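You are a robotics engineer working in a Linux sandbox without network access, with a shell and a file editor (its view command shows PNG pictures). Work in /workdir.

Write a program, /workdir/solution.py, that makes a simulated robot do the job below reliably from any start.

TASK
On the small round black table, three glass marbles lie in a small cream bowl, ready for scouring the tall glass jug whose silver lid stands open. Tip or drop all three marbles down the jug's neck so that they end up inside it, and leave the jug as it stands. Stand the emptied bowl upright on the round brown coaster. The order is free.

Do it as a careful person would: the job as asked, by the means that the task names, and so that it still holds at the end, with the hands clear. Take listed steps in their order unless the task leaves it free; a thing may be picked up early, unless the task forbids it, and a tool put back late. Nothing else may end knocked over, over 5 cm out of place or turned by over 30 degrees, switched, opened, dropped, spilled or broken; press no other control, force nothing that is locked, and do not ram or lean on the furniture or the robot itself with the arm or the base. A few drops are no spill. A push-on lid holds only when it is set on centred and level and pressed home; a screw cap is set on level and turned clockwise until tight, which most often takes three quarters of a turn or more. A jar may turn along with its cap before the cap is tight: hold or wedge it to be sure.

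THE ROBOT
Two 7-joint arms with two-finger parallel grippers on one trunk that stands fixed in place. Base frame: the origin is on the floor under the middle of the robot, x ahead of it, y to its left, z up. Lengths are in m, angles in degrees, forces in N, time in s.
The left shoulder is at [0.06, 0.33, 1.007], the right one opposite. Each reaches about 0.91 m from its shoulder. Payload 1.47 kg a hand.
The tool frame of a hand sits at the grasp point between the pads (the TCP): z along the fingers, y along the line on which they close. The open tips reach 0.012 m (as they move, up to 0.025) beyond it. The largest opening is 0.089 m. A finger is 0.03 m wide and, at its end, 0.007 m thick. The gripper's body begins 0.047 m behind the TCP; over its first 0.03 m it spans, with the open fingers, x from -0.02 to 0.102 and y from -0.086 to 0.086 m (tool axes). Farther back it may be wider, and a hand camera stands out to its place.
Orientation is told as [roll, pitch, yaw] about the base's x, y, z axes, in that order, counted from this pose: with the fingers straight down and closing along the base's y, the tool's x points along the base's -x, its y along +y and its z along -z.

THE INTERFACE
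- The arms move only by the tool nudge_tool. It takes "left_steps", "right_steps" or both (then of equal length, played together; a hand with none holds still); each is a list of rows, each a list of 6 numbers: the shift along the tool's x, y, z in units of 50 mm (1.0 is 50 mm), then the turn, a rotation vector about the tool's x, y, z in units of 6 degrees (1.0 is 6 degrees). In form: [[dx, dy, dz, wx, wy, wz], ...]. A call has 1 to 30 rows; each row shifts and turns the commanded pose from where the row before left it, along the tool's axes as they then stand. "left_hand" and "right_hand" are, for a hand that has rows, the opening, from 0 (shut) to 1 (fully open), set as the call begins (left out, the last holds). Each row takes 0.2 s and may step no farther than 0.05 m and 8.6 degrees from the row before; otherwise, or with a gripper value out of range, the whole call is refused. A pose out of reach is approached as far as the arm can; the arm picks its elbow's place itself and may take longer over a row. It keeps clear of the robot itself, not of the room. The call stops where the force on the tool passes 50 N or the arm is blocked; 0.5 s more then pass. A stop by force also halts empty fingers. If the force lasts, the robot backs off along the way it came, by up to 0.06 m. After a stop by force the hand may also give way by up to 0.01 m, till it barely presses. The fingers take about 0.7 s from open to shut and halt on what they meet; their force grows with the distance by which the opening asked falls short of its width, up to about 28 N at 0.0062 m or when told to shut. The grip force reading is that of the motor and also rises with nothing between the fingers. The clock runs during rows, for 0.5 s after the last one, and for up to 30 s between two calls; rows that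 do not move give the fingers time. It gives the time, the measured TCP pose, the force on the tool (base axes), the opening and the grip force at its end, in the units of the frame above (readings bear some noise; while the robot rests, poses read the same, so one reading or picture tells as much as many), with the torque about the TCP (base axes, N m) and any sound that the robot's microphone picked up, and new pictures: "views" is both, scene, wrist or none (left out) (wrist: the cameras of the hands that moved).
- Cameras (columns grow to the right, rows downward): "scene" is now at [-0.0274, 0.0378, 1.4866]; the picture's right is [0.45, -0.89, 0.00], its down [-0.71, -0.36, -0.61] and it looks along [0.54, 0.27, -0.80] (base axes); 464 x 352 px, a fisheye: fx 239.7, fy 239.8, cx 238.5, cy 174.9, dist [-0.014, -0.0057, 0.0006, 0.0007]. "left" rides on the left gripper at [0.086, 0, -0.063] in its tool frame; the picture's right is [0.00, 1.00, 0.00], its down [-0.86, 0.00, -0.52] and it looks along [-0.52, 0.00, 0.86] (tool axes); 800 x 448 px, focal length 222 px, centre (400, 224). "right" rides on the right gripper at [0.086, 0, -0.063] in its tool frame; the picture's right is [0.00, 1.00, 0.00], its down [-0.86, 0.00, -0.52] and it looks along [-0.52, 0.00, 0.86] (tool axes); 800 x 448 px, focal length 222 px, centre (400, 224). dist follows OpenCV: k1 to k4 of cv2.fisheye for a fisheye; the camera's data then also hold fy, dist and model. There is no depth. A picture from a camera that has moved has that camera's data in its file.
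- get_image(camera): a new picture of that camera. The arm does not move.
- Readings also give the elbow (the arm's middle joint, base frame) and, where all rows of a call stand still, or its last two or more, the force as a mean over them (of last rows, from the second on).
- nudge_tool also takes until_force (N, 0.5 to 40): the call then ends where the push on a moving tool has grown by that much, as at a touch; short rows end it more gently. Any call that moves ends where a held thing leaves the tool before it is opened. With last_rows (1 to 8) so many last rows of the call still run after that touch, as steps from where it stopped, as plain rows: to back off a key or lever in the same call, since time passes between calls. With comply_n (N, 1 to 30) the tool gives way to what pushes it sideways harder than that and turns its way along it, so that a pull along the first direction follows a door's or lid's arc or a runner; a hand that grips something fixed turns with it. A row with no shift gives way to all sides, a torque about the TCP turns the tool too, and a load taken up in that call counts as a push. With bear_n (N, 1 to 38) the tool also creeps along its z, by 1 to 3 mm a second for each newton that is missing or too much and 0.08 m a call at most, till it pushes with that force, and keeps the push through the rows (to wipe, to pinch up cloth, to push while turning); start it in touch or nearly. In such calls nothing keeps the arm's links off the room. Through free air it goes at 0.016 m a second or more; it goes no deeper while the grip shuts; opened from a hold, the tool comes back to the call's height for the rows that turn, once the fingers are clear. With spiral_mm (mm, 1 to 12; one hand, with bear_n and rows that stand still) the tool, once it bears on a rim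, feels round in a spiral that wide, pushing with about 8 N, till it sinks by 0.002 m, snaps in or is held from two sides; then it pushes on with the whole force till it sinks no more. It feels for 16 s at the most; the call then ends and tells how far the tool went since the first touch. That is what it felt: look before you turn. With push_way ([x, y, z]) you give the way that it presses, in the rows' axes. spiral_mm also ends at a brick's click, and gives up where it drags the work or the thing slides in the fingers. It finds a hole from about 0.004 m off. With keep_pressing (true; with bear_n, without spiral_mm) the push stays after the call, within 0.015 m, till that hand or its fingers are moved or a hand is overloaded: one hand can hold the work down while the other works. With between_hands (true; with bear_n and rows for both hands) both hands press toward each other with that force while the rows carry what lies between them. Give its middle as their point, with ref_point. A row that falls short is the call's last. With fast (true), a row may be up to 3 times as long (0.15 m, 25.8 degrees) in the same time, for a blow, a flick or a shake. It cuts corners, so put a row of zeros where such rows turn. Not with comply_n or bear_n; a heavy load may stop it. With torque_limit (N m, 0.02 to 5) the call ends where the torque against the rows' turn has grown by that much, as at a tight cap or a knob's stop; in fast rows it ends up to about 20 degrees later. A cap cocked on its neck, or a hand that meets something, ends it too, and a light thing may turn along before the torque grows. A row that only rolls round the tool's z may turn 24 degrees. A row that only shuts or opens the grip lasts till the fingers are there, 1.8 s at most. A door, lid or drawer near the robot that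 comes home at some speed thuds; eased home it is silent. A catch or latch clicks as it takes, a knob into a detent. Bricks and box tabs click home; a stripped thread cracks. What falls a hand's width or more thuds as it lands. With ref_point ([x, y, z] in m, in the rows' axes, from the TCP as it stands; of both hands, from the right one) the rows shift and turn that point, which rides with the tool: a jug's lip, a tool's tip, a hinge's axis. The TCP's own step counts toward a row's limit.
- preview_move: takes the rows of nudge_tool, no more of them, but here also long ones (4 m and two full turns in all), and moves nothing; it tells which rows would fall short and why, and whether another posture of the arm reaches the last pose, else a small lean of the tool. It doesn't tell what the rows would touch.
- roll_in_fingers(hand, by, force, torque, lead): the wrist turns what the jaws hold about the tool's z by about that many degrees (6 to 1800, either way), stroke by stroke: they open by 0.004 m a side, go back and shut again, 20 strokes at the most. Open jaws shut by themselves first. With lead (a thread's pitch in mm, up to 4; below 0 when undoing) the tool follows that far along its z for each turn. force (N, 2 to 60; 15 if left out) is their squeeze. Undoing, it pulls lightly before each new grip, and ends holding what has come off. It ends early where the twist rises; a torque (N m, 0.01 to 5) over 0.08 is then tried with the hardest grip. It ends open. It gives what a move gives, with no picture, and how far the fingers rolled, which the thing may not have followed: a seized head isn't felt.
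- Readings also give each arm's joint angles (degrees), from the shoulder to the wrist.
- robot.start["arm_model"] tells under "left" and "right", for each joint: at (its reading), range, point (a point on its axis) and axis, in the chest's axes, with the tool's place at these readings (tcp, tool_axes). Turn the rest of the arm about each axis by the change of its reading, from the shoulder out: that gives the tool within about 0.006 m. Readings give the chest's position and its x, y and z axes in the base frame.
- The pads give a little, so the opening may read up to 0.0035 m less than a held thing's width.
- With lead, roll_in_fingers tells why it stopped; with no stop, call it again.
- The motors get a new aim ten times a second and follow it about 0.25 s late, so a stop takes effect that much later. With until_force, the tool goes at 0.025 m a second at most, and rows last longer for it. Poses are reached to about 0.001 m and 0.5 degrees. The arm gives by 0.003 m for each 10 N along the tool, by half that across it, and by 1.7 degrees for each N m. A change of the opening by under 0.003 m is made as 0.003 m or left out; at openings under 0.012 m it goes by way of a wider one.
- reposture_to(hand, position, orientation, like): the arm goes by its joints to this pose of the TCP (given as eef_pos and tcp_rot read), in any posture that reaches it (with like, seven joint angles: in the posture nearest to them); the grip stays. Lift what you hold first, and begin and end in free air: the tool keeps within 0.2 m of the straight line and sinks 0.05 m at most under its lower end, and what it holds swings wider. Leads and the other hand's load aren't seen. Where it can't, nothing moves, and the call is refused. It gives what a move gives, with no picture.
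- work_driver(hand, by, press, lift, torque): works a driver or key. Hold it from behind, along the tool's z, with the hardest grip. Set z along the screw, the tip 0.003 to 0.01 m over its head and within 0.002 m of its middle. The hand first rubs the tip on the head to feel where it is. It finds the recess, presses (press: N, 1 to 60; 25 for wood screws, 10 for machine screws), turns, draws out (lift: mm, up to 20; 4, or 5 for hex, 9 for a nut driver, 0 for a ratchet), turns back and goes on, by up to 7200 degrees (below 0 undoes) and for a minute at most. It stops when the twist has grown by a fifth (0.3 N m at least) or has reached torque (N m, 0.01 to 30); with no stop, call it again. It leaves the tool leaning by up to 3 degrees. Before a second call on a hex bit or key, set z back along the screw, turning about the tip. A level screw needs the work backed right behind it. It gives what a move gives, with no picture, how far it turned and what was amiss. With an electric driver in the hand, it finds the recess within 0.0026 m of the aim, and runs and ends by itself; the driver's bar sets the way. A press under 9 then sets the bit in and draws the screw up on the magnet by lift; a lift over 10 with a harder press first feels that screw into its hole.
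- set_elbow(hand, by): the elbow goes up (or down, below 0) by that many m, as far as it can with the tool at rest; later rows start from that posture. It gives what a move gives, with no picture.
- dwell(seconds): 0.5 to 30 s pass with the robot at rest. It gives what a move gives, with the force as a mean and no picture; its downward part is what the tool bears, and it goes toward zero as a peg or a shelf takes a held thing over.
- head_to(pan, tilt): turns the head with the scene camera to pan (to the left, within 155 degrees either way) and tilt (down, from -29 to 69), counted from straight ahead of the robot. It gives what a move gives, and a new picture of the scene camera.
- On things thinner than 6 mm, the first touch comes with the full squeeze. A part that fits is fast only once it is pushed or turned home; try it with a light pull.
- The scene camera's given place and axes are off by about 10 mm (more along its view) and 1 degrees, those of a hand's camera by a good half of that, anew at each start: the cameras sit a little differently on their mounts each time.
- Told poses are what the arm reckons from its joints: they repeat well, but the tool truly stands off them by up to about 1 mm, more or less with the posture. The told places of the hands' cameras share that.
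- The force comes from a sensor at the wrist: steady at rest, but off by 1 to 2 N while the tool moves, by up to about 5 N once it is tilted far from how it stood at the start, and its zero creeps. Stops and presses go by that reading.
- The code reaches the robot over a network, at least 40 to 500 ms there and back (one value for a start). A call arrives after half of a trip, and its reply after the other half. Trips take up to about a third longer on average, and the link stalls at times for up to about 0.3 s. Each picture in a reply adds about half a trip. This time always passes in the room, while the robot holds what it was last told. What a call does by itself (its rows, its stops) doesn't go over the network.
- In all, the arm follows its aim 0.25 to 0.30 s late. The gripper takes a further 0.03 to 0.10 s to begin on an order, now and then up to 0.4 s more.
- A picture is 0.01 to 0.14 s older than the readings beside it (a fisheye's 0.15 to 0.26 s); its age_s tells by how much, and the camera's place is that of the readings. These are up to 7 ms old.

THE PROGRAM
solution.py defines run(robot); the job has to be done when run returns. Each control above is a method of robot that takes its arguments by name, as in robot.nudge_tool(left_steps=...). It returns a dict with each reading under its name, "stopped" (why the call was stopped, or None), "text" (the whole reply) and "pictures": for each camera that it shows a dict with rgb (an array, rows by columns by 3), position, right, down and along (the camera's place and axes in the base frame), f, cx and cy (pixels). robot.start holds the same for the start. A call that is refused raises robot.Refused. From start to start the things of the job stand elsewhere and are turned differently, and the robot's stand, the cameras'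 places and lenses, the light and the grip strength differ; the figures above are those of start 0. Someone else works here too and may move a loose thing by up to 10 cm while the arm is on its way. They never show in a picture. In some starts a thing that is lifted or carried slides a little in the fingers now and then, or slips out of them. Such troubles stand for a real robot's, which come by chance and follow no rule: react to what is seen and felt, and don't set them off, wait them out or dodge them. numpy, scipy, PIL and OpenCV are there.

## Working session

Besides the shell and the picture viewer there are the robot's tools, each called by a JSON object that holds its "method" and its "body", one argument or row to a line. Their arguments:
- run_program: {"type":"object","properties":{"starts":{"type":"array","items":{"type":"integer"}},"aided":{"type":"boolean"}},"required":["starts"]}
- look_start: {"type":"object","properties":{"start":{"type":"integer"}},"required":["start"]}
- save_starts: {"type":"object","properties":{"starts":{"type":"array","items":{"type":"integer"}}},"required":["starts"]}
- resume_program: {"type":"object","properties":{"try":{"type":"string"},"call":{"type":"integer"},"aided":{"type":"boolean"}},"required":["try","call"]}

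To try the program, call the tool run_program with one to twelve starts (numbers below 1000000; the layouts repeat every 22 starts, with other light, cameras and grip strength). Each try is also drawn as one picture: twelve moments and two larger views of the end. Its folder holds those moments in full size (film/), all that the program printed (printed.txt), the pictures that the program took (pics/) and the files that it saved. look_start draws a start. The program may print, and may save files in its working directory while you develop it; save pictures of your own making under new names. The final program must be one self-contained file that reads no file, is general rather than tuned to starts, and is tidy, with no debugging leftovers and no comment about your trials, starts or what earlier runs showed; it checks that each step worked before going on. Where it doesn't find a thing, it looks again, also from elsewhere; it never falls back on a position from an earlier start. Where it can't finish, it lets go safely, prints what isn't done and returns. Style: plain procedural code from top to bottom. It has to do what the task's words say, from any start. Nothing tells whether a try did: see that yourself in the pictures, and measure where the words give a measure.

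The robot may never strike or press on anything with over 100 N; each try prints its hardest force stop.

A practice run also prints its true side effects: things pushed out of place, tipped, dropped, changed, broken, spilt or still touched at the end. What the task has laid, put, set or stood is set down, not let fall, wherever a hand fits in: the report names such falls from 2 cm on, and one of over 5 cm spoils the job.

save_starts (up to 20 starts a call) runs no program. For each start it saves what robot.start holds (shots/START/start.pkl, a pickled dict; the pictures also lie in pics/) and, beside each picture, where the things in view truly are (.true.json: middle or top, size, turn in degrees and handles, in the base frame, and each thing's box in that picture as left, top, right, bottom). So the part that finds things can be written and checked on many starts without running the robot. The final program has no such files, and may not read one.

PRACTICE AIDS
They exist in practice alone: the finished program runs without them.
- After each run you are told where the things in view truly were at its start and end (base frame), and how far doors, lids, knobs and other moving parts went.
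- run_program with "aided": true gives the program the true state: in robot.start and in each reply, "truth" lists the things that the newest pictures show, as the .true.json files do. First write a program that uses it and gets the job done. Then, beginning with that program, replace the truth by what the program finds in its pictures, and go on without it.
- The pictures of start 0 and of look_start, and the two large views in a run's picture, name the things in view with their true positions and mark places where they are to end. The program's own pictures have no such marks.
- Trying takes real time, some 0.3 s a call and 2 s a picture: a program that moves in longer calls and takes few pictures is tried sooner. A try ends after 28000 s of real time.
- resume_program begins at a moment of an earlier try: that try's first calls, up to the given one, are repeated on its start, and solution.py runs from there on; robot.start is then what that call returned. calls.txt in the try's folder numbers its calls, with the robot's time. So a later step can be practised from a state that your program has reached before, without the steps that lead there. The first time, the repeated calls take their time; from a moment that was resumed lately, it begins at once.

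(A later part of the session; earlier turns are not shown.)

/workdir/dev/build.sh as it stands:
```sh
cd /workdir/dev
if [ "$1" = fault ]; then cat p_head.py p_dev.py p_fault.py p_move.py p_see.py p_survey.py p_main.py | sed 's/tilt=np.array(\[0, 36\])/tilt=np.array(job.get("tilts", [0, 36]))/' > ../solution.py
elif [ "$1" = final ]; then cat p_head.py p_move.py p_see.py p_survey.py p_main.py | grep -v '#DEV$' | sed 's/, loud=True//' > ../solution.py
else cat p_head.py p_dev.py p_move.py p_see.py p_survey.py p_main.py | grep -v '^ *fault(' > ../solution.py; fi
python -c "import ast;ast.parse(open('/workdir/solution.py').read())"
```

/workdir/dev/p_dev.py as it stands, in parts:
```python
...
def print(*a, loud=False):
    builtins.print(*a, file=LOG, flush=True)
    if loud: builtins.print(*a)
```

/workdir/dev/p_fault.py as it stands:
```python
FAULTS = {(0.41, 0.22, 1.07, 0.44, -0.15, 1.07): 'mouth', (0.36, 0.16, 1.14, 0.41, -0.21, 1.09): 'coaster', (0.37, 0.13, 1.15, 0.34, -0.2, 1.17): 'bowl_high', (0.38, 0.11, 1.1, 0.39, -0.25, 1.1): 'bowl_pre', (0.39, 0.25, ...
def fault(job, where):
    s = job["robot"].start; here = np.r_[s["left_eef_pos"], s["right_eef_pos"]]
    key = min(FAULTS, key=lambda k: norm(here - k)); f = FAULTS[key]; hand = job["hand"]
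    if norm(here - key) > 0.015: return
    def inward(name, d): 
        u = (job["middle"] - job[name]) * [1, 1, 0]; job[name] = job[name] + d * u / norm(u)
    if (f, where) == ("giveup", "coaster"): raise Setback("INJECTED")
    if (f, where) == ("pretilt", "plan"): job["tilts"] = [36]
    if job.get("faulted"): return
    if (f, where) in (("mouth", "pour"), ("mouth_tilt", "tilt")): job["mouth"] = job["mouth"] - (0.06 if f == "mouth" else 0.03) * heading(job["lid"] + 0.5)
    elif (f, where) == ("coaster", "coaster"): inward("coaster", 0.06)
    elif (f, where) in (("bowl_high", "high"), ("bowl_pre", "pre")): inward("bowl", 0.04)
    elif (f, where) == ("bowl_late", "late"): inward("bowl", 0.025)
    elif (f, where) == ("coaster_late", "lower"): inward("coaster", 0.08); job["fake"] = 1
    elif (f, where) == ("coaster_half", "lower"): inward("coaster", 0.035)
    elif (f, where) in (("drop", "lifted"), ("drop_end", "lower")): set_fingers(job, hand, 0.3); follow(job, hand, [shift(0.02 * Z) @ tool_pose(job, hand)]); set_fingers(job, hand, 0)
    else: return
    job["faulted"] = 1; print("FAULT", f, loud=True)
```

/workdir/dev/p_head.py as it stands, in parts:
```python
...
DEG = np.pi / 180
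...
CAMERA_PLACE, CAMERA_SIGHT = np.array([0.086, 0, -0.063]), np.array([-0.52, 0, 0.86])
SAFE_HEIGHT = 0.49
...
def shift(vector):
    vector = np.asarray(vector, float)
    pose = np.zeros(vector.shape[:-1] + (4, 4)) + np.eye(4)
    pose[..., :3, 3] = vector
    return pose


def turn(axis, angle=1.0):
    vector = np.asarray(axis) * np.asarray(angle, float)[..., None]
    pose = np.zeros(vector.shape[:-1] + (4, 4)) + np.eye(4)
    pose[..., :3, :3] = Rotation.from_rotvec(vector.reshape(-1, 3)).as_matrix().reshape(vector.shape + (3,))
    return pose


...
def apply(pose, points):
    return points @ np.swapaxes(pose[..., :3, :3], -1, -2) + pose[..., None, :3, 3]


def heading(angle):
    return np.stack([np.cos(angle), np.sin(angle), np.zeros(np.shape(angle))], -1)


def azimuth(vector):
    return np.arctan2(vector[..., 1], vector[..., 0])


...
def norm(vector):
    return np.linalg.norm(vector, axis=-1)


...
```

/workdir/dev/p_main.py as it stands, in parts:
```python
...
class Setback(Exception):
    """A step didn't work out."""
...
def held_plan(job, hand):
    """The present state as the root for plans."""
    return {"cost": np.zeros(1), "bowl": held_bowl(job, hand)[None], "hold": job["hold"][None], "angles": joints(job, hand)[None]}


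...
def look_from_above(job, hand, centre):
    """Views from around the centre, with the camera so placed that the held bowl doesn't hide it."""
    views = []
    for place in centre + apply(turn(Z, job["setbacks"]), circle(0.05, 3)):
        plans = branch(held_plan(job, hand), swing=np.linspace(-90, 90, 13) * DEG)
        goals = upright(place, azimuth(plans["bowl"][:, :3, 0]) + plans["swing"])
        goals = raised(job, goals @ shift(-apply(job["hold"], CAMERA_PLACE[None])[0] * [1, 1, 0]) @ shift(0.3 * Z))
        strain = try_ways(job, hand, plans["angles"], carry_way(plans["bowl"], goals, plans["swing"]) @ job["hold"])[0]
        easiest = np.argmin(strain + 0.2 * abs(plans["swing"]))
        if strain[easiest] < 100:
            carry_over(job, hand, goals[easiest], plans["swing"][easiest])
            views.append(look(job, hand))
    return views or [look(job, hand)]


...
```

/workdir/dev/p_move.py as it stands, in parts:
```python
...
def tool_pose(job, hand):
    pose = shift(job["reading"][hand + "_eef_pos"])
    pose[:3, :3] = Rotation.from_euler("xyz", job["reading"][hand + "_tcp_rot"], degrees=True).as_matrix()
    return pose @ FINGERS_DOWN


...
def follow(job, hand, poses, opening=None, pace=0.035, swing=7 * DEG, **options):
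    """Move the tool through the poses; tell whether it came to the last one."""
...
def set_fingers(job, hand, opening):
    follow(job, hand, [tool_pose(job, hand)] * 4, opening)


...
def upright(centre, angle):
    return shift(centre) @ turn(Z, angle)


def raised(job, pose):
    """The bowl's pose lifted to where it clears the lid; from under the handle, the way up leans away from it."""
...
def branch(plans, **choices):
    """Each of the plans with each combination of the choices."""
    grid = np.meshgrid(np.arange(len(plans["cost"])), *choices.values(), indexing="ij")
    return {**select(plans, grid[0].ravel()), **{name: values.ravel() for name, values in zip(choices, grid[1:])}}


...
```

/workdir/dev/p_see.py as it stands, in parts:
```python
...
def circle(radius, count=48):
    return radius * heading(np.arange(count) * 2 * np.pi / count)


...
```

```bash
cd /workdir/dev && python - <<'EOF'
def sub(path, old, new):
    s=open(path).read(); assert s.count(old)==1,(path,old,s.count(old)); open(path,'w').write(s.replace(old,new))
sub('p_main.py','''    views = []
    for place in centre + apply(turn(Z, job["setbacks"]), circle(0.05, 3)):
        plans = branch(held_plan(job, hand), swing=np.linspace(-90, 90, 13) * DEG)
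        goals = upright(place, azimuth(plans["bowl"][:, :3, 0]) + plans["swing"])
        goals = raised(job, goals @ shift(-apply(job["hold"], CAMERA_PLACE[None])[0] * [1, 1, 0]) @ shift(0.3 * Z))
''','''    views = []
    for place in apply(upright([*centre[:2], job["table"] + SAFE_HEIGHT], job["setbacks"]), circle(0.05, 3)):
        plans = branch(held_plan(job, hand), swing=np.linspace(-90, 90, 13) * DEG)
        goals = upright(place, azimuth(plans["bowl"][:, :3, 0]) + plans["swing"])
        goals = raised(job, goals @ shift(-apply(job["hold"], CAMERA_PLACE[None])[0]))
''')
s=open('p_fault.py').read()
keys=list(eval(s.split('\n')[0].split('= ',1)[1]))
kinds=['mouth','coaster','mouth','coaster','mouth','coaster_half','mouth_tilt','coaster','drop_end','drop_end','coaster_half','mouth']
open('p_fault.py','w').write('FAULTS = '+repr(dict(zip(keys,kinds)))+'''
def fault(job, where):
    s = job["robot"].start; here = np.r_[s["left_eef_pos"], s["right_eef_pos"]]
    key = min(FAULTS, key=lambda k: norm(here - k)); f = FAULTS[key]; hand = job["hand"]
    if norm(here - key) > 0.015: return
    rng = np.random.default_rng(int(abs(here).sum() * 1e4) + 1)
    def move(name, d):
        for i in range(2000):
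            p = job[name] + d * (1 - i / 4000) * heading(rng.uniform(0, 7))
            R = {"mouth": 0.068, "bowl": 0.05, "coaster": 0.05}
            if norm((p - job["middle"])[:2]) < 0.19 - R[name] and all(norm((p - job[o])[:2]) > R[o] + R[name] + 0.012 for o in R if o != name and not (o == "bowl" and job["hold"] is not None)):
                print("moved belief", name, (p - job[name]).round(3), loud=True); job[name] = p; return
    if (f, where) == ("giveup", "coaster"): raise Setback("INJECTED")
    if (f, where) == ("pretilt", "plan"): job["tilts"] = [36]
    if job.get("faulted"): return
    if (f, where) == ("mouth", "pour"): move("mouth", 0.1)
    elif (f, where) == ("mouth_tilt", "tilt"): move("mouth", 0.03)
    elif (f, where) == ("coaster", "coaster"): move("coaster", 0.1)
    elif (f, where) in (("bowl_high", "high"), ("bowl_pre", "pre")): move("bowl", 0.08)
    elif (f, where) == ("bowl_late", "late"): move("bowl", 0.025)
    elif (f, where) == ("coaster_half", "lower"): move("coaster", rng.uniform(0.018, 0.035))
    elif (f, where) in (("drop", "lifted"), ("drop_end", "lower")): set_fingers(job, hand, 0.3); follow(job, hand, [shift(0.02 * Z) @ tool_pose(job, hand)]); set_fingers(job, hand, 0)
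    else: return
    job["faulted"] = 1; print("FAULT", f, loud=True)
''')
EOF
sh build.sh fault
```

```text
(no output)
```

{"method": "run_program", "body": {
  "starts": [0,1,2,3,4,5,6,7,8,9,10,11],
  "aided": true
}}

```text
start 0: the program ran to its end; ended at 128 s after 76 calls; force stops 0; side effects: none; picture: runs/012_start0/film.png
truly, at the start (base frame, m): marble middle [0.438, -0.032, 0.57], turned -43.0 degrees; claret jug middle [0.386, 0.177, 0.705], turned 135.0 degrees; marble middle [0.431, -0.006, 0.57], turned -43.0 degrees; marble middle [0.412, -0.026, 0.57], turned -43.0 degrees; small cream bowl middle [0.427, -0.021, 0.576], turned -43.0 degrees; leather coaster middle [0.578, 0.071, 0.558], turned 52.0 degrees; claret jug lid middle [0.36, 0.203, 0.891], turned to 100.0 degrees (shut 0.0, open 100.0)
truly, at the end (base frame, m): marble middle [0.393, 0.158, 0.573], turned 66.0 degrees; claret jug middle [0.386, 0.177, 0.705], turned 135.0 degrees; marble middle [0.415, 0.139, 0.573], turned 64.0 degrees; marble middle [0.372, 0.212, 0.573], turned -147.0 degrees; small cream bowl middle [0.578, 0.069, 0.582], turned -58.0 degrees; leather coaster middle [0.578, 0.071, 0.558], turned 52.0 degrees; claret jug lid middle [0.36, 0.203, 0.891], turned to 100.0 degrees (shut 0.0, open 100.0)
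truly, parts that move: claret jug lid turns from 0 (shut) to 100 (open) degrees: 100 at the start, 100 to 100 on the way, 100 at the end
moved belief mouth [-0.057 -0.082  0.   ]
FAULT mouth
Setback: the mouth isn't seen where it was.
Done: the marbles are in the jug and the bowl stands on the coaster.

start 1: the program ran to its end; ended at 127 s after 76 calls; force stops 0; side effects: none; picture: runs/012_start1/film.png
truly, at the start (base frame, m): marble middle [0.398, -0.054, 0.57], turned -48.0 degrees; claret jug middle [0.338, 0.135, 0.705], turned -147.0 degrees; marble middle [0.393, -0.028, 0.57], turned -48.0 degrees; marble middle [0.372, -0.046, 0.57], turned -48.0 degrees; small cream bowl middle [0.388, -0.043, 0.576], turned -48.0 degrees; leather coaster middle [0.525, 0.054, 0.558], turned -45.0 degrees; claret jug lid middle [0.307, 0.114, 0.891], turned to 100.0 degrees (shut 0.0, open 100.0)
truly, at the end (base frame, m): marble middle [0.347, 0.186, 0.573], turned -29.0 degrees; claret jug middle [0.339, 0.135, 0.705], turned -147.0 degrees; marble middle [0.39, 0.162, 0.573], turned 41.0 degrees; marble middle [0.337, 0.149, 0.573], turned 150.0 degrees; small cream bowl middle [0.526, 0.053, 0.582], turned 1.0 degrees; leather coaster middle [0.525, 0.054, 0.558], turned -45.0 degrees; claret jug lid middle [0.307, 0.114, 0.891], turned to 100.0 degrees (shut 0.0, open 100.0)
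truly, parts that move: claret jug lid turns from 0 (shut) to 100 (open) degrees: 100 at the start, 100 to 100 on the way, 100 at the end
moved belief coaster [-0.06 -0.08  0.  ]
FAULT coaster
Setback: the coaster isn't seen where it was.
Done: the marbles are in the jug and the bowl stands on the coaster.

start 2: the program ran to its end; ended at 138 s after 76 calls; force stops 0; side effects: none; picture: runs/012_start2/film.png
truly, at the start (base frame, m): marble middle [0.48, -0.085, 0.57], turned -85.0 degrees; claret jug middle [0.608, 0.103, 0.705], turned 91.0 degrees; marble middle [0.492, -0.061, 0.57], turned -85.0 degrees; marble middle [0.464, -0.063, 0.57], turned -85.0 degrees; small cream bowl middle [0.479, -0.07, 0.576], turned -85.0 degrees; leather coaster middle [0.66, -0.072, 0.558], turned -118.0 degrees; claret jug lid middle [0.607, 0.14, 0.891], turned to 100.0 degrees (shut 0.0, open 100.0)
truly, at the end (base frame, m): marble middle [0.641, 0.116, 0.573], turned 129.0 degrees; claret jug middle [0.608, 0.103, 0.705], turned 91.0 degrees; marble middle [0.586, 0.066, 0.573], turned -146.0 degrees; marble middle [0.574, 0.125, 0.573], turned -34.0 degrees; small cream bowl middle [0.657, -0.072, 0.582], turned -27.0 degrees; leather coaster middle [0.66, -0.072, 0.558], turned -118.0 degrees; claret jug lid middle [0.607, 0.14, 0.891], turned to 100.0 degrees (shut 0.0, open 100.0)
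truly, parts that move: claret jug lid turns from 0 (shut) to 100 (open) degrees: 100 at the start, 100 to 100 on the way, 100 at the end
moved belief mouth [-0.084 -0.053  0.   ]
FAULT mouth
Setback: the mouth isn't seen where it was.
Done: the marbles are in the jug and the bowl stands on the coaster.

start 3: the program ran to its end; ended at 127 s after 76 calls; force stops 0; side effects: none; picture: runs/012_start3/film.png
truly, at the start (base frame, m): marble middle [0.447, -0.102, 0.57], turned -48.0 degrees; claret jug middle [0.471, 0.116, 0.705], turned 43.0 degrees; marble middle [0.442, -0.076, 0.57], turned -48.0 degrees; marble middle [0.421, -0.095, 0.57], turned -48.0 degrees; small cream bowl middle [0.437, -0.091, 0.576], turned -48.0 degrees; leather coaster middle [0.533, -0.03, 0.558], turned 125.0 degrees; claret jug lid middle [0.498, 0.141, 0.891], turned to 100.0 degrees (shut 0.0, open 100.0)
truly, at the end (base frame, m): marble middle [0.433, 0.127, 0.573], turned -107.0 degrees; claret jug middle [0.471, 0.116, 0.705], turned 43.0 degrees; marble middle [0.471, 0.105, 0.573], turned -48.0 degrees; small cream bowl middle [0.532, -0.031, 0.582], turned -14.0 degrees; leather coaster middle [0.533, -0.03, 0.558], turned 125.0 degrees; claret jug lid middle [0.498, 0.141, 0.891], turned to 100.0 degrees (shut 0.0, open 100.0)
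truly, parts that move: claret jug lid turns from 0 (shut) to 100 (open) degrees: 100 at the start, 100 to 100 on the way, 100 at the end
moved belief coaster [0.052 0.085 0.   ]
FAULT coaster
Setback: the coaster isn't seen where it was.
Done: the marbles are in the jug and the bowl stands on the coaster.

start 4: the program ran to its end; ended at 132 s after 76 calls; force stops 0; side effects: none; picture: runs/012_start4/film.png
truly, at the start (base frame, m): marble middle [0.514, 0.01, 0.57], turned -45.0 degrees; claret jug middle [0.478, 0.227, 0.705], turned 48.0 degrees; marble middle [0.507, 0.036, 0.57], turned -45.0 degrees; marble middle [0.488, 0.016, 0.57], turned -45.0 degrees; small cream bowl middle [0.503, 0.021, 0.576], turned -45.0 degrees; leather coaster middle [0.655, 0.125, 0.558], turned -19.0 degrees; claret jug lid middle [0.503, 0.255, 0.891], turned to 100.0 degrees (shut 0.0, open 100.0)
truly, at the end (base frame, m): marble middle [0.443, 0.228, 0.573], turned -111.0 degrees; claret jug middle [0.478, 0.227, 0.705], turned 48.0 degrees; marble middle [0.504, 0.255, 0.573], turned 102.0 degrees; small cream bowl middle [0.656, 0.124, 0.582], turned -40.0 degrees; leather coaster middle [0.655, 0.125, 0.558], turned -19.0 degrees; claret jug lid middle [0.503, 0.255, 0.891], turned to 100.0 degrees (shut 0.0, open 100.0)
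truly, parts that move: claret jug lid turns from 0 (shut) to 100 (open) degrees: 100 at the start, 100 to 100 on the way, 100 at the end
moved belief mouth [-0.05  -0.087  0.   ]
FAULT mouth
Setback: the mouth isn't seen where it was.
Done: the marbles are in the jug and the bowl stands on the coaster.

start 5: the program ran to its end; ended at 198 s after 113 calls; force stops 0; side effects: none; picture: runs/012_start5/film.png
truly, at the start (base frame, m): marble middle [0.411, -0.073, 0.57], turned -48.0 degrees; claret jug middle [0.334, 0.107, 0.705], turned 139.0 degrees; marble middle [0.406, -0.046, 0.57], turned -48.0 degrees; marble middle [0.385, -0.065, 0.57], turned -48.0 degrees; small cream bowl middle [0.401, -0.062, 0.576], turned -48.0 degrees; leather coaster middle [0.513, 0.018, 0.558], turned 71.0 degrees; claret jug lid middle [0.306, 0.131, 0.891], turned to 100.0 degrees (shut 0.0, open 100.0)
truly, at the end (base frame, m): marble middle [0.338, 0.126, 0.573], turned 62.0 degrees; claret jug middle [0.334, 0.107, 0.705], turned 139.0 degrees; marble middle [0.372, 0.074, 0.573], turned -178.0 degrees; marble middle [0.309, 0.093, 0.573], turned 150.0 degrees; small cream bowl middle [0.515, 0.02, 0.582], turned -41.0 degrees; leather coaster middle [0.514, 0.018, 0.558], turned 71.0 degrees; claret jug lid middle [0.306, 0.131, 0.891], turned to 100.0 degrees (shut 0.0, open 100.0)
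truly, parts that move: claret jug lid turns from 0 (shut) to 100 (open) degrees: 100 at the start, 100 to 100 on the way, 100 at the end
moved belief coaster [-0.003 -0.027  0.   ]
FAULT coaster_half
Setback: the bowl isn't seen in the middle of the coaster.
Done: the marbles are in the jug and the bowl stands on the coaster.

start 6: the program ran to its end; ended at 168 s after 90 calls; force stops 0; side effects: none; picture: runs/012_start6/film.png
truly, at the start (base frame, m): marble middle [0.489, -0.097, 0.57], turned -39.0 degrees; claret jug middle [0.419, 0.099, 0.705], turned 64.0 degrees; marble middle [0.48, -0.072, 0.57], turned -39.0 degrees; marble middle [0.463, -0.094, 0.57], turned -39.0 degrees; small cream bowl middle [0.478, -0.088, 0.576], turned -39.0 degrees; leather coaster middle [0.611, 0.017, 0.558], turned -12.0 degrees; claret jug lid middle [0.436, 0.132, 0.891], turned to 100.0 degrees (shut 0.0, open 100.0)
truly, at the end (base frame, m): marble middle [0.452, 0.097, 0.573], turned -156.0 degrees; claret jug middle [0.42, 0.099, 0.705], turned 64.0 degrees; marble middle [0.436, 0.131, 0.573], turned 162.0 degrees; marble middle [0.374, 0.114, 0.573], turned 28.0 degrees; small cream bowl middle [0.613, 0.016, 0.582], turned -30.0 degrees; leather coaster middle [0.611, 0.017, 0.558], turned -12.0 degrees; claret jug lid middle [0.436, 0.132, 0.891], turned to 100.0 degrees (shut 0.0, open 100.0)
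truly, parts that move: claret jug lid turns from 0 (shut) to 100 (open) degrees: 100 at the start, 100 to 100 on the way, 100 at the end
moved belief mouth [ 0.024 -0.017  0.   ]
FAULT mouth_tilt
Setback: the mouth isn't seen where it was.
Done: the marbles are in the jug and the bowl stands on the coaster.

start 7: the program ran to its end; ended at 124 s after 76 calls; force stops 0; side effects: none; picture: runs/012_start7/film.png
truly, at the start (base frame, m): marble middle [0.476, 0.108, 0.57], turned 141.0 degrees; claret jug middle [0.485, -0.087, 0.705], turned -127.0 degrees; marble middle [0.485, 0.083, 0.57], turned 141.0 degrees; marble middle [0.503, 0.105, 0.57], turned 141.0 degrees; small cream bowl middle [0.488, 0.099, 0.576], turned 141.0 degrees; leather coaster middle [0.345, -0.029, 0.558], turned -161.0 degrees; claret jug lid middle [0.462, -0.117, 0.891], turned to 100.0 degrees (shut 0.0, open 100.0)
truly, at the end (base frame, m): claret jug middle [0.485, -0.087, 0.705], turned -127.0 degrees; marble middle [0.513, -0.083, 0.573], turned -78.0 degrees; marble middle [0.526, -0.049, 0.573], turned 167.0 degrees; small cream bowl middle [0.346, -0.029, 0.582], turned -172.0 degrees; leather coaster middle [0.345, -0.029, 0.558], turned -161.0 degrees; claret jug lid middle [0.462, -0.117, 0.891], turned to 100.0 degrees (shut 0.0, open 100.0)
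truly, parts that move: claret jug lid turns from 0 (shut) to 100 (open) degrees: 100 at the start, 100 to 100 on the way, 100 at the end
moved belief coaster [0.047 0.088 0.   ]
FAULT coaster
Setback: the coaster isn't seen where it was.
Done: the marbles are in the jug and the bowl stands on the coaster.

start 8: the program ran to its end; ended at 225 s after 125 calls; force stops 0; side effects: none; picture: runs/012_start8/film.png
truly, at the start (base frame, m): marble middle [0.481, -0.111, 0.57], turned -45.0 degrees; claret jug middle [0.466, 0.088, 0.705], turned 46.0 degrees; marble middle [0.475, -0.085, 0.57], turned -45.0 degrees; marble middle [0.455, -0.105, 0.57], turned -45.0 degrees; small cream bowl middle [0.471, -0.101, 0.576], turned -45.0 degrees; leather coaster middle [0.632, -0.042, 0.558], turned -153.0 degrees; claret jug lid middle [0.492, 0.114, 0.891], turned to 100.0 degrees (shut 0.0, open 100.0)
truly, at the end (base frame, m): marble middle [0.43, 0.078, 0.573], turned -64.0 degrees; claret jug middle [0.466, 0.088, 0.705], turned 46.0 degrees; marble middle [0.451, 0.121, 0.573], turned 112.0 degrees; small cream bowl middle [0.636, -0.049, 0.582], turned -47.0 degrees; leather coaster middle [0.633, -0.044, 0.558], turned -152.0 degrees; claret jug lid middle [0.492, 0.114, 0.891], turned to 100.0 degrees (shut 0.0, open 100.0)
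truly, parts that move: claret jug lid turns from 0 (shut) to 100 (open) degrees: 100 at the start, 100 to 100 on the way, 100 at the end
FAULT drop_end
Setback: the bowl isn't in the fingers.
Done: the marbles are in the jug and the bowl stands on the coaster.

start 9: the program ran to its end; ended at 188 s after 111 calls; force stops 0; side effects: none; picture: runs/012_start9/film.png
truly, at the start (base frame, m): marble middle [0.548, -0.19, 0.57], turned -49.0 degrees; claret jug middle [0.532, -0.003, 0.705], turned -49.0 degrees; marble middle [0.544, -0.163, 0.57], turned -49.0 degrees; marble middle [0.522, -0.182, 0.57], turned -49.0 degrees; small cream bowl middle [0.538, -0.179, 0.576], turned -49.0 degrees; leather coaster middle [0.723, -0.118, 0.558], turned 126.0 degrees; claret jug lid middle [0.556, -0.031, 0.891], turned to 100.0 degrees (shut 0.0, open 100.0)
truly, at the end (base frame, m): marble middle [0.55, 0.025, 0.573], turned -115.0 degrees; claret jug middle [0.531, -0.003, 0.705], turned -49.0 degrees; marble middle [0.493, -0.031, 0.573], turned 136.0 degrees; marble middle [0.515, 0.007, 0.573], turned 178.0 degrees; small cream bowl middle [0.723, -0.123, 0.582], turned -38.0 degrees; leather coaster middle [0.723, -0.122, 0.558], turned 128.0 degrees; claret jug lid middle [0.556, -0.031, 0.891], turned to 100.0 degrees (shut 0.0, open 100.0)
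truly, parts that move: claret jug lid turns from 0 (shut) to 100 (open) degrees: 100 at the start, 100 to 100 on the way, 100 at the end
FAULT drop_end
Setback: the bowl isn't in the fingers.
Done: the marbles are in the jug and the bowl stands on the coaster.

start 10: the program ran to its end; ended at 112 s after 61 calls; force stops 0; side effects: none; picture: runs/012_start10/film.png
truly, at the start (base frame, m): marble middle [0.485, -0.127, 0.57], turned -46.0 degrees; claret jug middle [0.439, 0.079, 0.705], turned -25.0 degrees; marble middle [0.479, -0.101, 0.57], turned -46.0 degrees; marble middle [0.459, -0.12, 0.57], turned -46.0 degrees; small cream bowl middle [0.474, -0.116, 0.576], turned -46.0 degrees; leather coaster middle [0.58, -0.01, 0.558], turned -133.0 degrees; claret jug lid middle [0.473, 0.064, 0.891], turned to 100.0 degrees (shut 0.0, open 100.0)
truly, at the end (base frame, m): marble middle [0.428, 0.089, 0.573], turned 52.0 degrees; claret jug middle [0.439, 0.079, 0.705], turned -25.0 degrees; marble middle [0.409, 0.1, 0.573], turned 25.0 degrees; marble middle [0.416, 0.045, 0.573], turned -33.0 degrees; small cream bowl middle [0.591, -0.029, 0.582], turned -62.0 degrees; leather coaster middle [0.58, -0.01, 0.558], turned -133.0 degrees; claret jug lid middle [0.473, 0.064, 0.891], turned to 100.0 degrees (shut 0.0, open 100.0)
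truly, parts that move: claret jug lid turns from 0 (shut) to 100 (open) degrees: 100 at the start, 100 to 100 on the way, 100 at the end
moved belief coaster [ 0.011 -0.017  0.   ]
FAULT coaster_half
Done: the marbles are in the jug and the bowl stands on the coaster.

start 11: the program ran to its end; ended at 156 s after 91 calls; force stops 0; side effects: none; picture: runs/012_start11/film.png
truly, at the start (base frame, m): marble middle [0.495, 0.079, 0.57], turned 137.0 degrees; claret jug middle [0.478, -0.099, 0.705], turned -40.0 degrees; marble middle [0.502, 0.053, 0.57], turned 137.0 degrees; marble middle [0.521, 0.073, 0.57], turned 137.0 degrees; small cream bowl middle [0.506, 0.068, 0.576], turned 137.0 degrees; leather coaster middle [0.333, -0.001, 0.558], turned -50.0 degrees; claret jug lid middle [0.506, -0.123, 0.891], turned to 100.0 degrees (shut 0.0, open 100.0)
truly, at the end (base frame, m): marble middle [0.461, -0.091, 0.573], turned -44.0 degrees; claret jug middle [0.478, -0.099, 0.705], turned -40.0 degrees; marble middle [0.471, -0.13, 0.573], turned -114.0 degrees; marble middle [0.428, -0.06, 0.573], turned -60.0 degrees; small cream bowl middle [0.333, 0.0, 0.582], turned 88.0 degrees; leather coaster middle [0.333, -0.001, 0.558], turned -50.0 degrees; claret jug lid middle [0.506, -0.123, 0.891], turned to 100.0 degrees (shut 0.0, open 100.0)
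truly, parts that move: claret jug lid turns from 0 (shut) to 100 (open) degrees: 100 at the start, 100 to 100 on the way, 100 at the end
Setback: the coaster wasn't seen clearly.
moved belief mouth [0.093 0.037 0.   ]
FAULT mouth
Setback: the mouth isn't seen where it was.
Done: the marbles are in the jug and the bowl stands on the coaster.
```

```bash
cd /workdir && head -30 runs/012_start11/log.txt | grep -v '^   t' | cut -c1-330; echo; head -30 runs/011_start11/log.txt | grep -v '^   t' | cut -c1-330; for s in 0 1 2 3 4 5 6 7 8 9 10 11; do echo "== $s" $(awk '/FAULT/{f=1} f' runs/012_start$s/log.txt | grep 'spot\|  lid\|on coaster\|marbles \[' | sed 's/\[ *-\?0\.[0-9]* [^]]*\] \[/[/' | tr -s ' ' | cut -c1-60); done
```

```text
  table [ 0.476 -0.054  0.568] 0.39
  table [ 0.487 -0.023  0.579] 0.30
   bowl [0.96, 0.92, 0.86, 0.98, 0.94]
   coaster [0.84, 0.78, 0.46, 0.43, 0.41]
   misses ['bowl', 'bowl', 'bowl', 'bowl', 'bowl', 'coaster', 'coaster', 'coaster', 'coaster', 'coaster'] [0.1 0.4 0.1 1.2 1.7 0.3 0.1 2.6 0.2 1.6]
   mouth [0.48, 0.57, 0.46, 0.49, 0.57]
   misses ['bowl', 'bowl', 'bowl', 'bowl', 'bowl', 'coaster', 'coaster', 'coaster', 'coaster', 'coaster', 'mouth', 'mouth', 'mouth', 'mouth', 'mouth'] [0.1 0.4 0.2 1.1 1.3 0.3 0.2 2.6 0.2 1.1 3.  0.1 0.1 0.7 2. ]
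   bowl [0.96, 0.92, 0.86, 0.98, 0.95]
   coaster [0.84, 0.79, 0.47, 0.44, 0.45]
   mouth [0.5, 0.6, 0.47, 0.52, 0.63]
   misses ['bowl', 'bowl', 'bowl', 'bowl', 'bowl', 'coaster', 'coaster', 'coaster', 'coaster', 'coaster', 'mouth', 'mouth', 'mouth', 'mouth', 'mouth'] [ 0.1  0.1  0.7  0.3  1.4  0.2  0.1  4.5  5.5 10.   0.2  3.6  0.2  0.1
  1.9]
   bowl [0.96, 0.92, 0.86, 0.99, 0.95]
   coaster [0.84, 0.79, 0.47, 0.44, 0.45]
   mouth [0.49, 0.6, 0.46, 0.52, 0.59]
   misses ['bowl', 'bowl', 'bowl', 'bowl', 'bowl', 'coaster', 'coaster', 'coaster', 'coaster', 'coaster', 'mouth', 'mouth', 'mouth', 'mouth', 'mouth'] [ 0.2  0.1  0.7  0.3  1.3  0.2  0.1  4.4  5.4 10.6  1.2  3.3  0.3  1.
  0.4]
Setback: the coaster wasn't seen clearly.

  table [ 0.476 -0.054  0.568] 0.39
  table [ 0.488 -0.024  0.574] 0.31
   bowl [0.96, 0.92, 0.85, 0.99, 0.93]
   coaster [0.82, 0.8, 0.47, 0.44, 0.42]
   misses ['bowl', 'bowl', 'bowl', 'bowl', 'bowl', 'coaster', 'coaster', 'coaster', 'coaster', 'coaster'] [0.2 0.3 0.2 1.8 2.2 0.3 0.2 2.7 0.2 2.4]
   mouth [0.48, 0.55, 0.45, 0.49, 0.57]
   misses ['bowl', 'bowl', 'bowl', 'bowl', 'bowl', 'coaster', 'coaster', 'coaster', 'coaster', 'coaster', 'mouth', 'mouth', 'mouth', 'mouth', 'mouth'] [0.2 0.7 0.2 1.4 1.8 0.3 0.2 2.6 0.2 2.  3.  0.1 0.1 0.7 1.9]
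   bowl [0.96, 0.92, 0.85, 0.99, 0.95]
   coaster [0.82, 0.8, 0.48, 0.45, 0.44]
   mouth [0.5, 0.6, 0.47, 0.52, 0.63]
   misses ['bowl', 'bowl', 'bowl', 'bowl', 'bowl', 'coaster', 'coaster', 'coaster', 'coaster', 'coaster', 'mouth', 'mouth', 'mouth', 'mouth', 'mouth'] [0.3 0.3 1.  0.2 1.2 0.3 0.2 3.8 5.9 7.7 0.2 4.  0.1 0.2 2.6]
   bowl [0.96, 0.92, 0.85, 0.99, 0.95]
   coaster [0.82, 0.8, 0.48, 0.45, 0.44]
   mouth [0.49, 0.6, 0.46, 0.53, 0.59]
   misses ['bowl', 'bowl', 'bowl', 'bowl', 'bowl', 'coaster', 'coaster', 'coaster', 'coaster', 'coaster', 'mouth', 'mouth', 'mouth', 'mouth', 'mouth'] [0.4 0.3 1.  0.2 1.1 0.2 0.1 3.7 6.  7.8 0.6 4.  0.3 0.7 0.2]
survey right table 0.5585 ('bowl', [0.5067, 0.0663, 0.598]) ('coaster', [0.3348, -0.0031, 0.5635]) ('mouth', [0.469, -0.0899, 0.86]) lid 318 4.3 mount [ 3.5 -0.4 -8.6 -2.1 17.5 -3.7]
costs right {'left': np.float64(0.8371973722042297), 'right': np.float64(0.4371821373020715)}
  spot bowl 1 0.96 [0.5076 0.0672 0.5981] [0.9 0.9 0. ]
  spot mouth 1 0.67 [ 0.468  -0.0871  0.86  ] [-1.   2.8 -0. ]
== 0 spot mouth 1 0.69 [57.4 81.4 -0. ] spot mouth 3 0.64 [56.9 81.2 -0.2] lid 135 2.4 (was 135) spot coaster 3 0.87 [ 0. -0. -0.] spot mouth 1 0.63 [-0.2 1.3 -0. ] spot mouth 1 0.55 [ 0.4 -0.6 -0. ] spot mouth 1 0.28 [-100.1 112.2 0. ] spot coaster 1 0.88 [0.1 0.1 0. ] spot coaster 1 0.86 [0.1 0.4 0. ] spot coaster 1 0.45 [ 0.1 -0.4 0. ] on coaster 0.95 [-0.6 -1.7 39.7] spot coaster 1 0.11 [ 84.8 139.4 0. ] marbles [1. 0.99 0.72] 0.57
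== 1 spot mouth 1 0.07 [63.3 16.9 -0. ] spot coaster 1 0.88 [61.3 79.6 -0. ] spot mouth 3 0.63 [-0.3 -0.3 -0.1] lid 213 4.1 (was 212) spot coaster 3 0.89 [60.4 79. 0. ] spot mouth 1 0.24 [ 9.9 0.5 -0. ] spot coaster 1 0.88 [0.5 1.3 0. ] spot coaster 1 0.86 [-0.3 0.3 -0. ] spot coaster 1 0.53 [-0.2 -0.4 0. ] on coaster 0.95 [-0.1 -1.3 39.5] spot coaster 1 0.06 [-9. 15.6 0. ] marbles [1. 0.98 0.86] 0.58
== 2 spot mouth 1 0.60 [85.4 53.4 -0.1] spot mouth 3 0.53 [84.9 53.6 0. ] lid 92 3.2 (was 90) spot coaster 3 0.85 [ 0.2 -0. 0. ] spot mouth 1 0.67 [ 0.1 -0.2 0. ] spot mouth 1 0.59 [ 0.1 -0.5 -0.1] spot mouth 1 0.66 [-0. 0.4 -0.1] spot coaster 1 0.87 [ 0.1 -0.3 -0. ] spot coaster 1 0.86 [-0.6 0.4 0. ] spot coaster 1 0.45 [-0.4 0.1 0. ] on coaster 0.98 [-3.1 1.1 39.5] spot coaster 1 0.07 [ 89.6 -104.7 0. ] marbles [1. 1. 1.] 0.62
== 3 spot mouth 1 0.23 [ 3. -2.3 0. ] spot coaster 1 0.85 [-51.7 -84.6 0. ] spot mouth 3 0.65 [-0.2 -0.7 0. ] lid 44 5.6 (was 44) spot coaster 3 0.84 [-51.9 -85.5 0. ] spot mouth 1 0.24 [ 3.3 -4. -0. ] spot coaster 1 0.83 [-0.3 -0.5 0. ] spot coaster 1 0.84 [0.6 0.3 0. ] spot coaster 1 0.49 [ 0.4 -0.5 0. ] on coaster 0.97 [-1.6 -0.3 39.5] spot coaster 1 0.04 [ 71.7 106.1 -0. ] marbles [1. 1. 0.94] 0.61
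== 4 spot mouth 1 0.65 [49.9 87.1 0. ] spot mouth 3 0.66 [49.9 86.7 -0.1] lid 50 7.2 (was 48) spot coaster 3 0.85 [ 0.8 -0.1 0. ] spot mouth 1 0.73 [ 0.3 0.2 -0. ] spot mouth 1 0.64 [-0. 0. 0.] spot mouth 1 0.23 [ 8.5 -3.3 -0. ] spot coaster 1 0.84 [ 0.3 0.2 -0. ] spot coaster 1 0.83 [-0.2 -0.5 0.1] spot coaster 1 0.58 [ 0. -0.7 -0. ] on coaster 0.97 [-0.5 -0.1 39.5] spot coaster 1 0.06 [ 97. 110. 0.] marbles [1. 1. 0.86] 0.66
== 5 on coaster 0.95 [ 0.6 -1.8 39.5] spot coaster 1 0.30 [ 3.6 29.9 -0. ] on coaster 0.93 [ -3.9 -31.4 39.5] spot coaster 6 0.47 [-2.4 -1.3 -0. ] spot bowl 1 0.91 [-4.1 -0.3 0. ] spot mouth 1 0.71 [-0.4 -0.8 -0. ] spot mouth 1 0.06 [63.7 32.1 0. ] spot coaster 1 0.89 [ 1.1 -1.8 -0. ] spot coaster 1 0.82 [ 1.4 0.1 -0. ] spot coaster 1 0.38 [-0.1 -0.3 -0. ] on coaster 0.95 [-0.5 0.9 39.5] spot coaster 1 0.05 [ 25.1 102.3 -0. ] marbles [1. 1. 0.8] 0.49
== 6 spot mouth 1 0.62 [-25.4 17.8 -0. ] spot mouth 3 0.63 [-25.3 17.8 0. ] lid 64 5.6 (was 64) spot coaster 3 0.85 [ 0.1 0.2 -0. ] spot mouth 1 0.48 [ 2.2 -1.4 0. ] spot mouth 1 0.64 [-2.3 1.2 0. ] spot mouth 1 0.18 [ 16.1 110.7 0. ] spot coaster 1 0.85 [-0.2 -0. 0. ] spot coaster 1 0.84 [ 0.2 -0.5 -0. ] spot coaster 1 0.44 [ 0.1 -0.5 0. ] on coaster 0.94 [ 1.2 0.5 39.5] spot coaster 1 0.10 [-20.1 -10.9 0. ] marbles [1. 1. 1.] 0.67
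== 7 spot mouth 1 0.71 [-0.4 -0.2 -0. ] spot coaster 1 0.85 [-48. -88.5 0. ] spot mouth 3 0.67 [ 0.7 -0.3 -0.2] lid 232 6.0 (was 232) spot coaster 3 0.82 [-47.7 -88.8 -0. ] spot mouth 1 0.74 [ 0.2 -0.1 -0. ] spot coaster 1 0.84 [ 1.2 -0.2 0. ] spot coaster 1 0.82 [-0.7 0.6 -0. ] spot coaster 1 0.42 [ 0.8 -0. 0. ] on coaster 0.98 [ 1.6 -0. 39.5] spot coaster 1 0.14 [ -83.3 -109.8 0. ] marbles [1. 1. 0.98] 0.66
== 8 on coaster 0.74 [ 1. -13.1 39.5] spot coaster 6 0.20 [-4.3 3.4 0. ] spot bowl 1 0.88 [-3. 0.4 0. ] spot mouth 1 0.36 [-55.1 88.5 -0. ] spot mouth 1 0.31 [-26.9 76. -0. ] spot coaster 1 0.82 [-1.7 -0.5 -0. ] spot coaster 1 0.82 [1. 0.2 0. ] spot coaster 1 0.42 [ 0.6 -1.4 0. ] on coaster 0.93 [ 1.3 -3.9 39.5] spot coaster 1 0.06 [107.5 104.1 0. ] marbles [1. 1. 0.73] 0.67
== 9 on coaster 0.72 [ 7.2 -18.6 39.6] spot coaster 6 0.35 [-3.2 -1. -0. ] spot bowl 1 0.86 [-4.1 -0.1 0.1] spot mouth 1 0.42 [ 0.5 -7.7 0.1] spot mouth 1 0.28 [-63.6 125.7 -0. ] spot coaster 1 0.82 [ 4.1 -6. 0. ] spot coaster 1 0.76 [0.7 0.6 0.1] spot coaster 1 0.35 [-0.9 -0.1 -0. ] on coaster 0.91 [-1.2 -1.4 39.6] spot coaster 1 0.10 [93.9 93. -0. ] marbles [1. 1. 1.] 0.69
== 10 on coaster 0.97 [-0.8 0.2 39.5] spot coaster 1 0.05 [-8.3 -9.4 -0. ] marbles [1. 1. 1.] 0.65
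== 11 spot mouth 1 0.20 [ 98.2 -116.5 0. ] spot mouth 3 0.40 [-92.6 -38. 0. ] lid 320 0.9 (was 320) spot coaster 3 0.82 [-0.5 1. 0. ] spot mouth 1 0.44 [-0.3 0.6 0. ] spot mouth 1 0.63 [ 0.3 1.2 -0. ] spot mouth 1 0.74 [ 0.2 -0.5 -0. ] spot coaster 1 0.85 [-0.3 0.2 0. ] spot coaster 1 0.83 [0.5 0.2 0. ] spot coaster 1 0.41 [-1.6 0.7 -0. ] on coaster 0.96 [ 2.4 -0.3 39.5] spot coaster 1 0.11 [ -88.5 -112.9 -0. ] marbles [0.99 0.99 0.96] 0.48
```

```bash
cd /workdir/dev && cat c5.py; cat e15.py | head -60
```

```text
from data import *
import re
ims=[]
for d in runs(sys.argv[1]):
    if len(sys.argv)>2 and d.split('start')[1] not in sys.argv[2:]: continue
    SH=shots(d); job=new_job(); log=open(d+'/log.txt').read()
    m=re.findall(r"refit (\w+) .*'mouth', (\[.*?\])\) mount \[(.*)\]",log)[-1]
    job['mounts'][m[0]]=np.array(m[2].split(),float)/1000; foot=np.array(eval(m[1]))-0.285*Z
    for s in SH[-5:]:
        v=make_view(s['pic'],s['hand'],s['tool']); v['image']=s["pic"]["rgb"].astype(np.float32)/110
        ims.append(label(crop(job,v,foot,0.078,180),d[-3:]))
cv2.imwrite('a.png',mont(ims,10))
from data import *
import re
NECK_RADIUS,NECK_DEPTH=float(sys.argv[2]),float(sys.argv[3])
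def count_marbles(job, views):
    across = np.arange(-0.066, 0.067, 0.002)
    bottom = job["mouth"] + np.stack(np.meshgrid(across, across, [0.018 - JUG_HEIGHT]), -1)[:, :, 0]
    total, count = 0, 0
    for view in views:
        rays = camera_pose(job, view)[:3, 3] - bottom
        at_neck = bottom + rays * (JUG_HEIGHT - 0.018 - NECK_DEPTH) / rays[..., 2:]
        seen = norm((at_neck - job["mouth"])[..., :2]) < NECK_RADIUS
        colours = np.log(sample(view, project(job, view, bottom)[0]) + 0.01)
        total, count = total + np.where(seen[..., None], colours - np.median(colours[seen], 0), 0), count + seen
    floor = {"image": np.where(count[..., None] > 0, total / np.maximum(count, 1)[..., None], np.nan).astype(np.float32)}
    pixels = ((bottom - bottom[0, 0]) / 0.002)[..., :2].reshape(-1, 1, 2)
    ring = circle(MARBLE_RADIUS / 0.002, 24)[:, :2]
    step = sample(floor, pixels + 0.7 * ring) - sample(floor, pixels + 1.3 * ring)
    values = np.tanh((norm(step - K * step.mean(-1, keepdims=True)) / A) ** B)
    strength = (np.nansum(values, 1) / np.maximum(np.isfinite(values).sum(1), N)).reshape(count.shape)
    ims.append(cv2.resize((np.nan_to_num(floor['image'])[...,::-1]*250+128).clip(0,255).astype(np.uint8),(180,180)))
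    ims.append(label(cv2.resize(np.dstack([(strength*255).clip(0,255).astype(np.uint8)]*3),(180,180)),d[-3:]))
    out=[]
    for k in range(5):
        out.append(strength.max())
        strength[norm(bottom - bottom.reshape(-1, 3)[np.argmax(strength)]) < 0.017] = 0
    return np.array(out)/10
K,A,B=map(float,sys.argv[4:7]);N=int(sys.argv[7])
from scipy.ndimage import median_filter
ims=[]
for d in runs(sys.argv[1]):
    SH=shots(d); job=new_job(); log=open(d+'/log.txt').read()
    m=re.findall(r"refit (\w+) .*'mouth', (\[.*?\])\) mount \[(.*)\]",log)[-1]
    job['mounts'][m[0]]=np.array(m[2].split(),float)/1000; job['mouth']=np.array(eval(m[1]))
    V=[make_view(s['pic'],s['hand'],s['tool']) for s in SH[-5:]]
    p,v=locate(job,V,'mouth',job['mouth'],0.008); e=(p-job['mouth'])*1000
    job['mouth']=p
    print(d[-3:],(count_marbles(job,V)*1000).round(0))
cv2.imwrite('a.png',mont(ims,10))
```

```bash
cd /workdir/dev && python e15.py 012 0.0225 0.07 0.7 0.06 3 14 && cp a.png b.png && python c5.py 012 0 8 9 5
```

```text
rt0 [100.  99.  72.  57.  50.]
rt1 [100.  98.  86.  58.  50.]
rt2 [100. 100. 100.  61.  56.]
rt3 [100. 100.  94.  61.  51.]
rt4 [100. 100.  86.  65.  59.]
rt5 [100. 100.  80.  49.  48.]
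rt6 [100. 100. 100.  66.  64.]
rt7 [100. 100.  98.  66.  65.]
rt8 [100. 100.  73.  66.  60.]
rt9 [100. 100. 100.  69.  67.]
t10 [100. 100. 100.  64.  63.]
t11 [99. 99. 96. 49. 45.]
```

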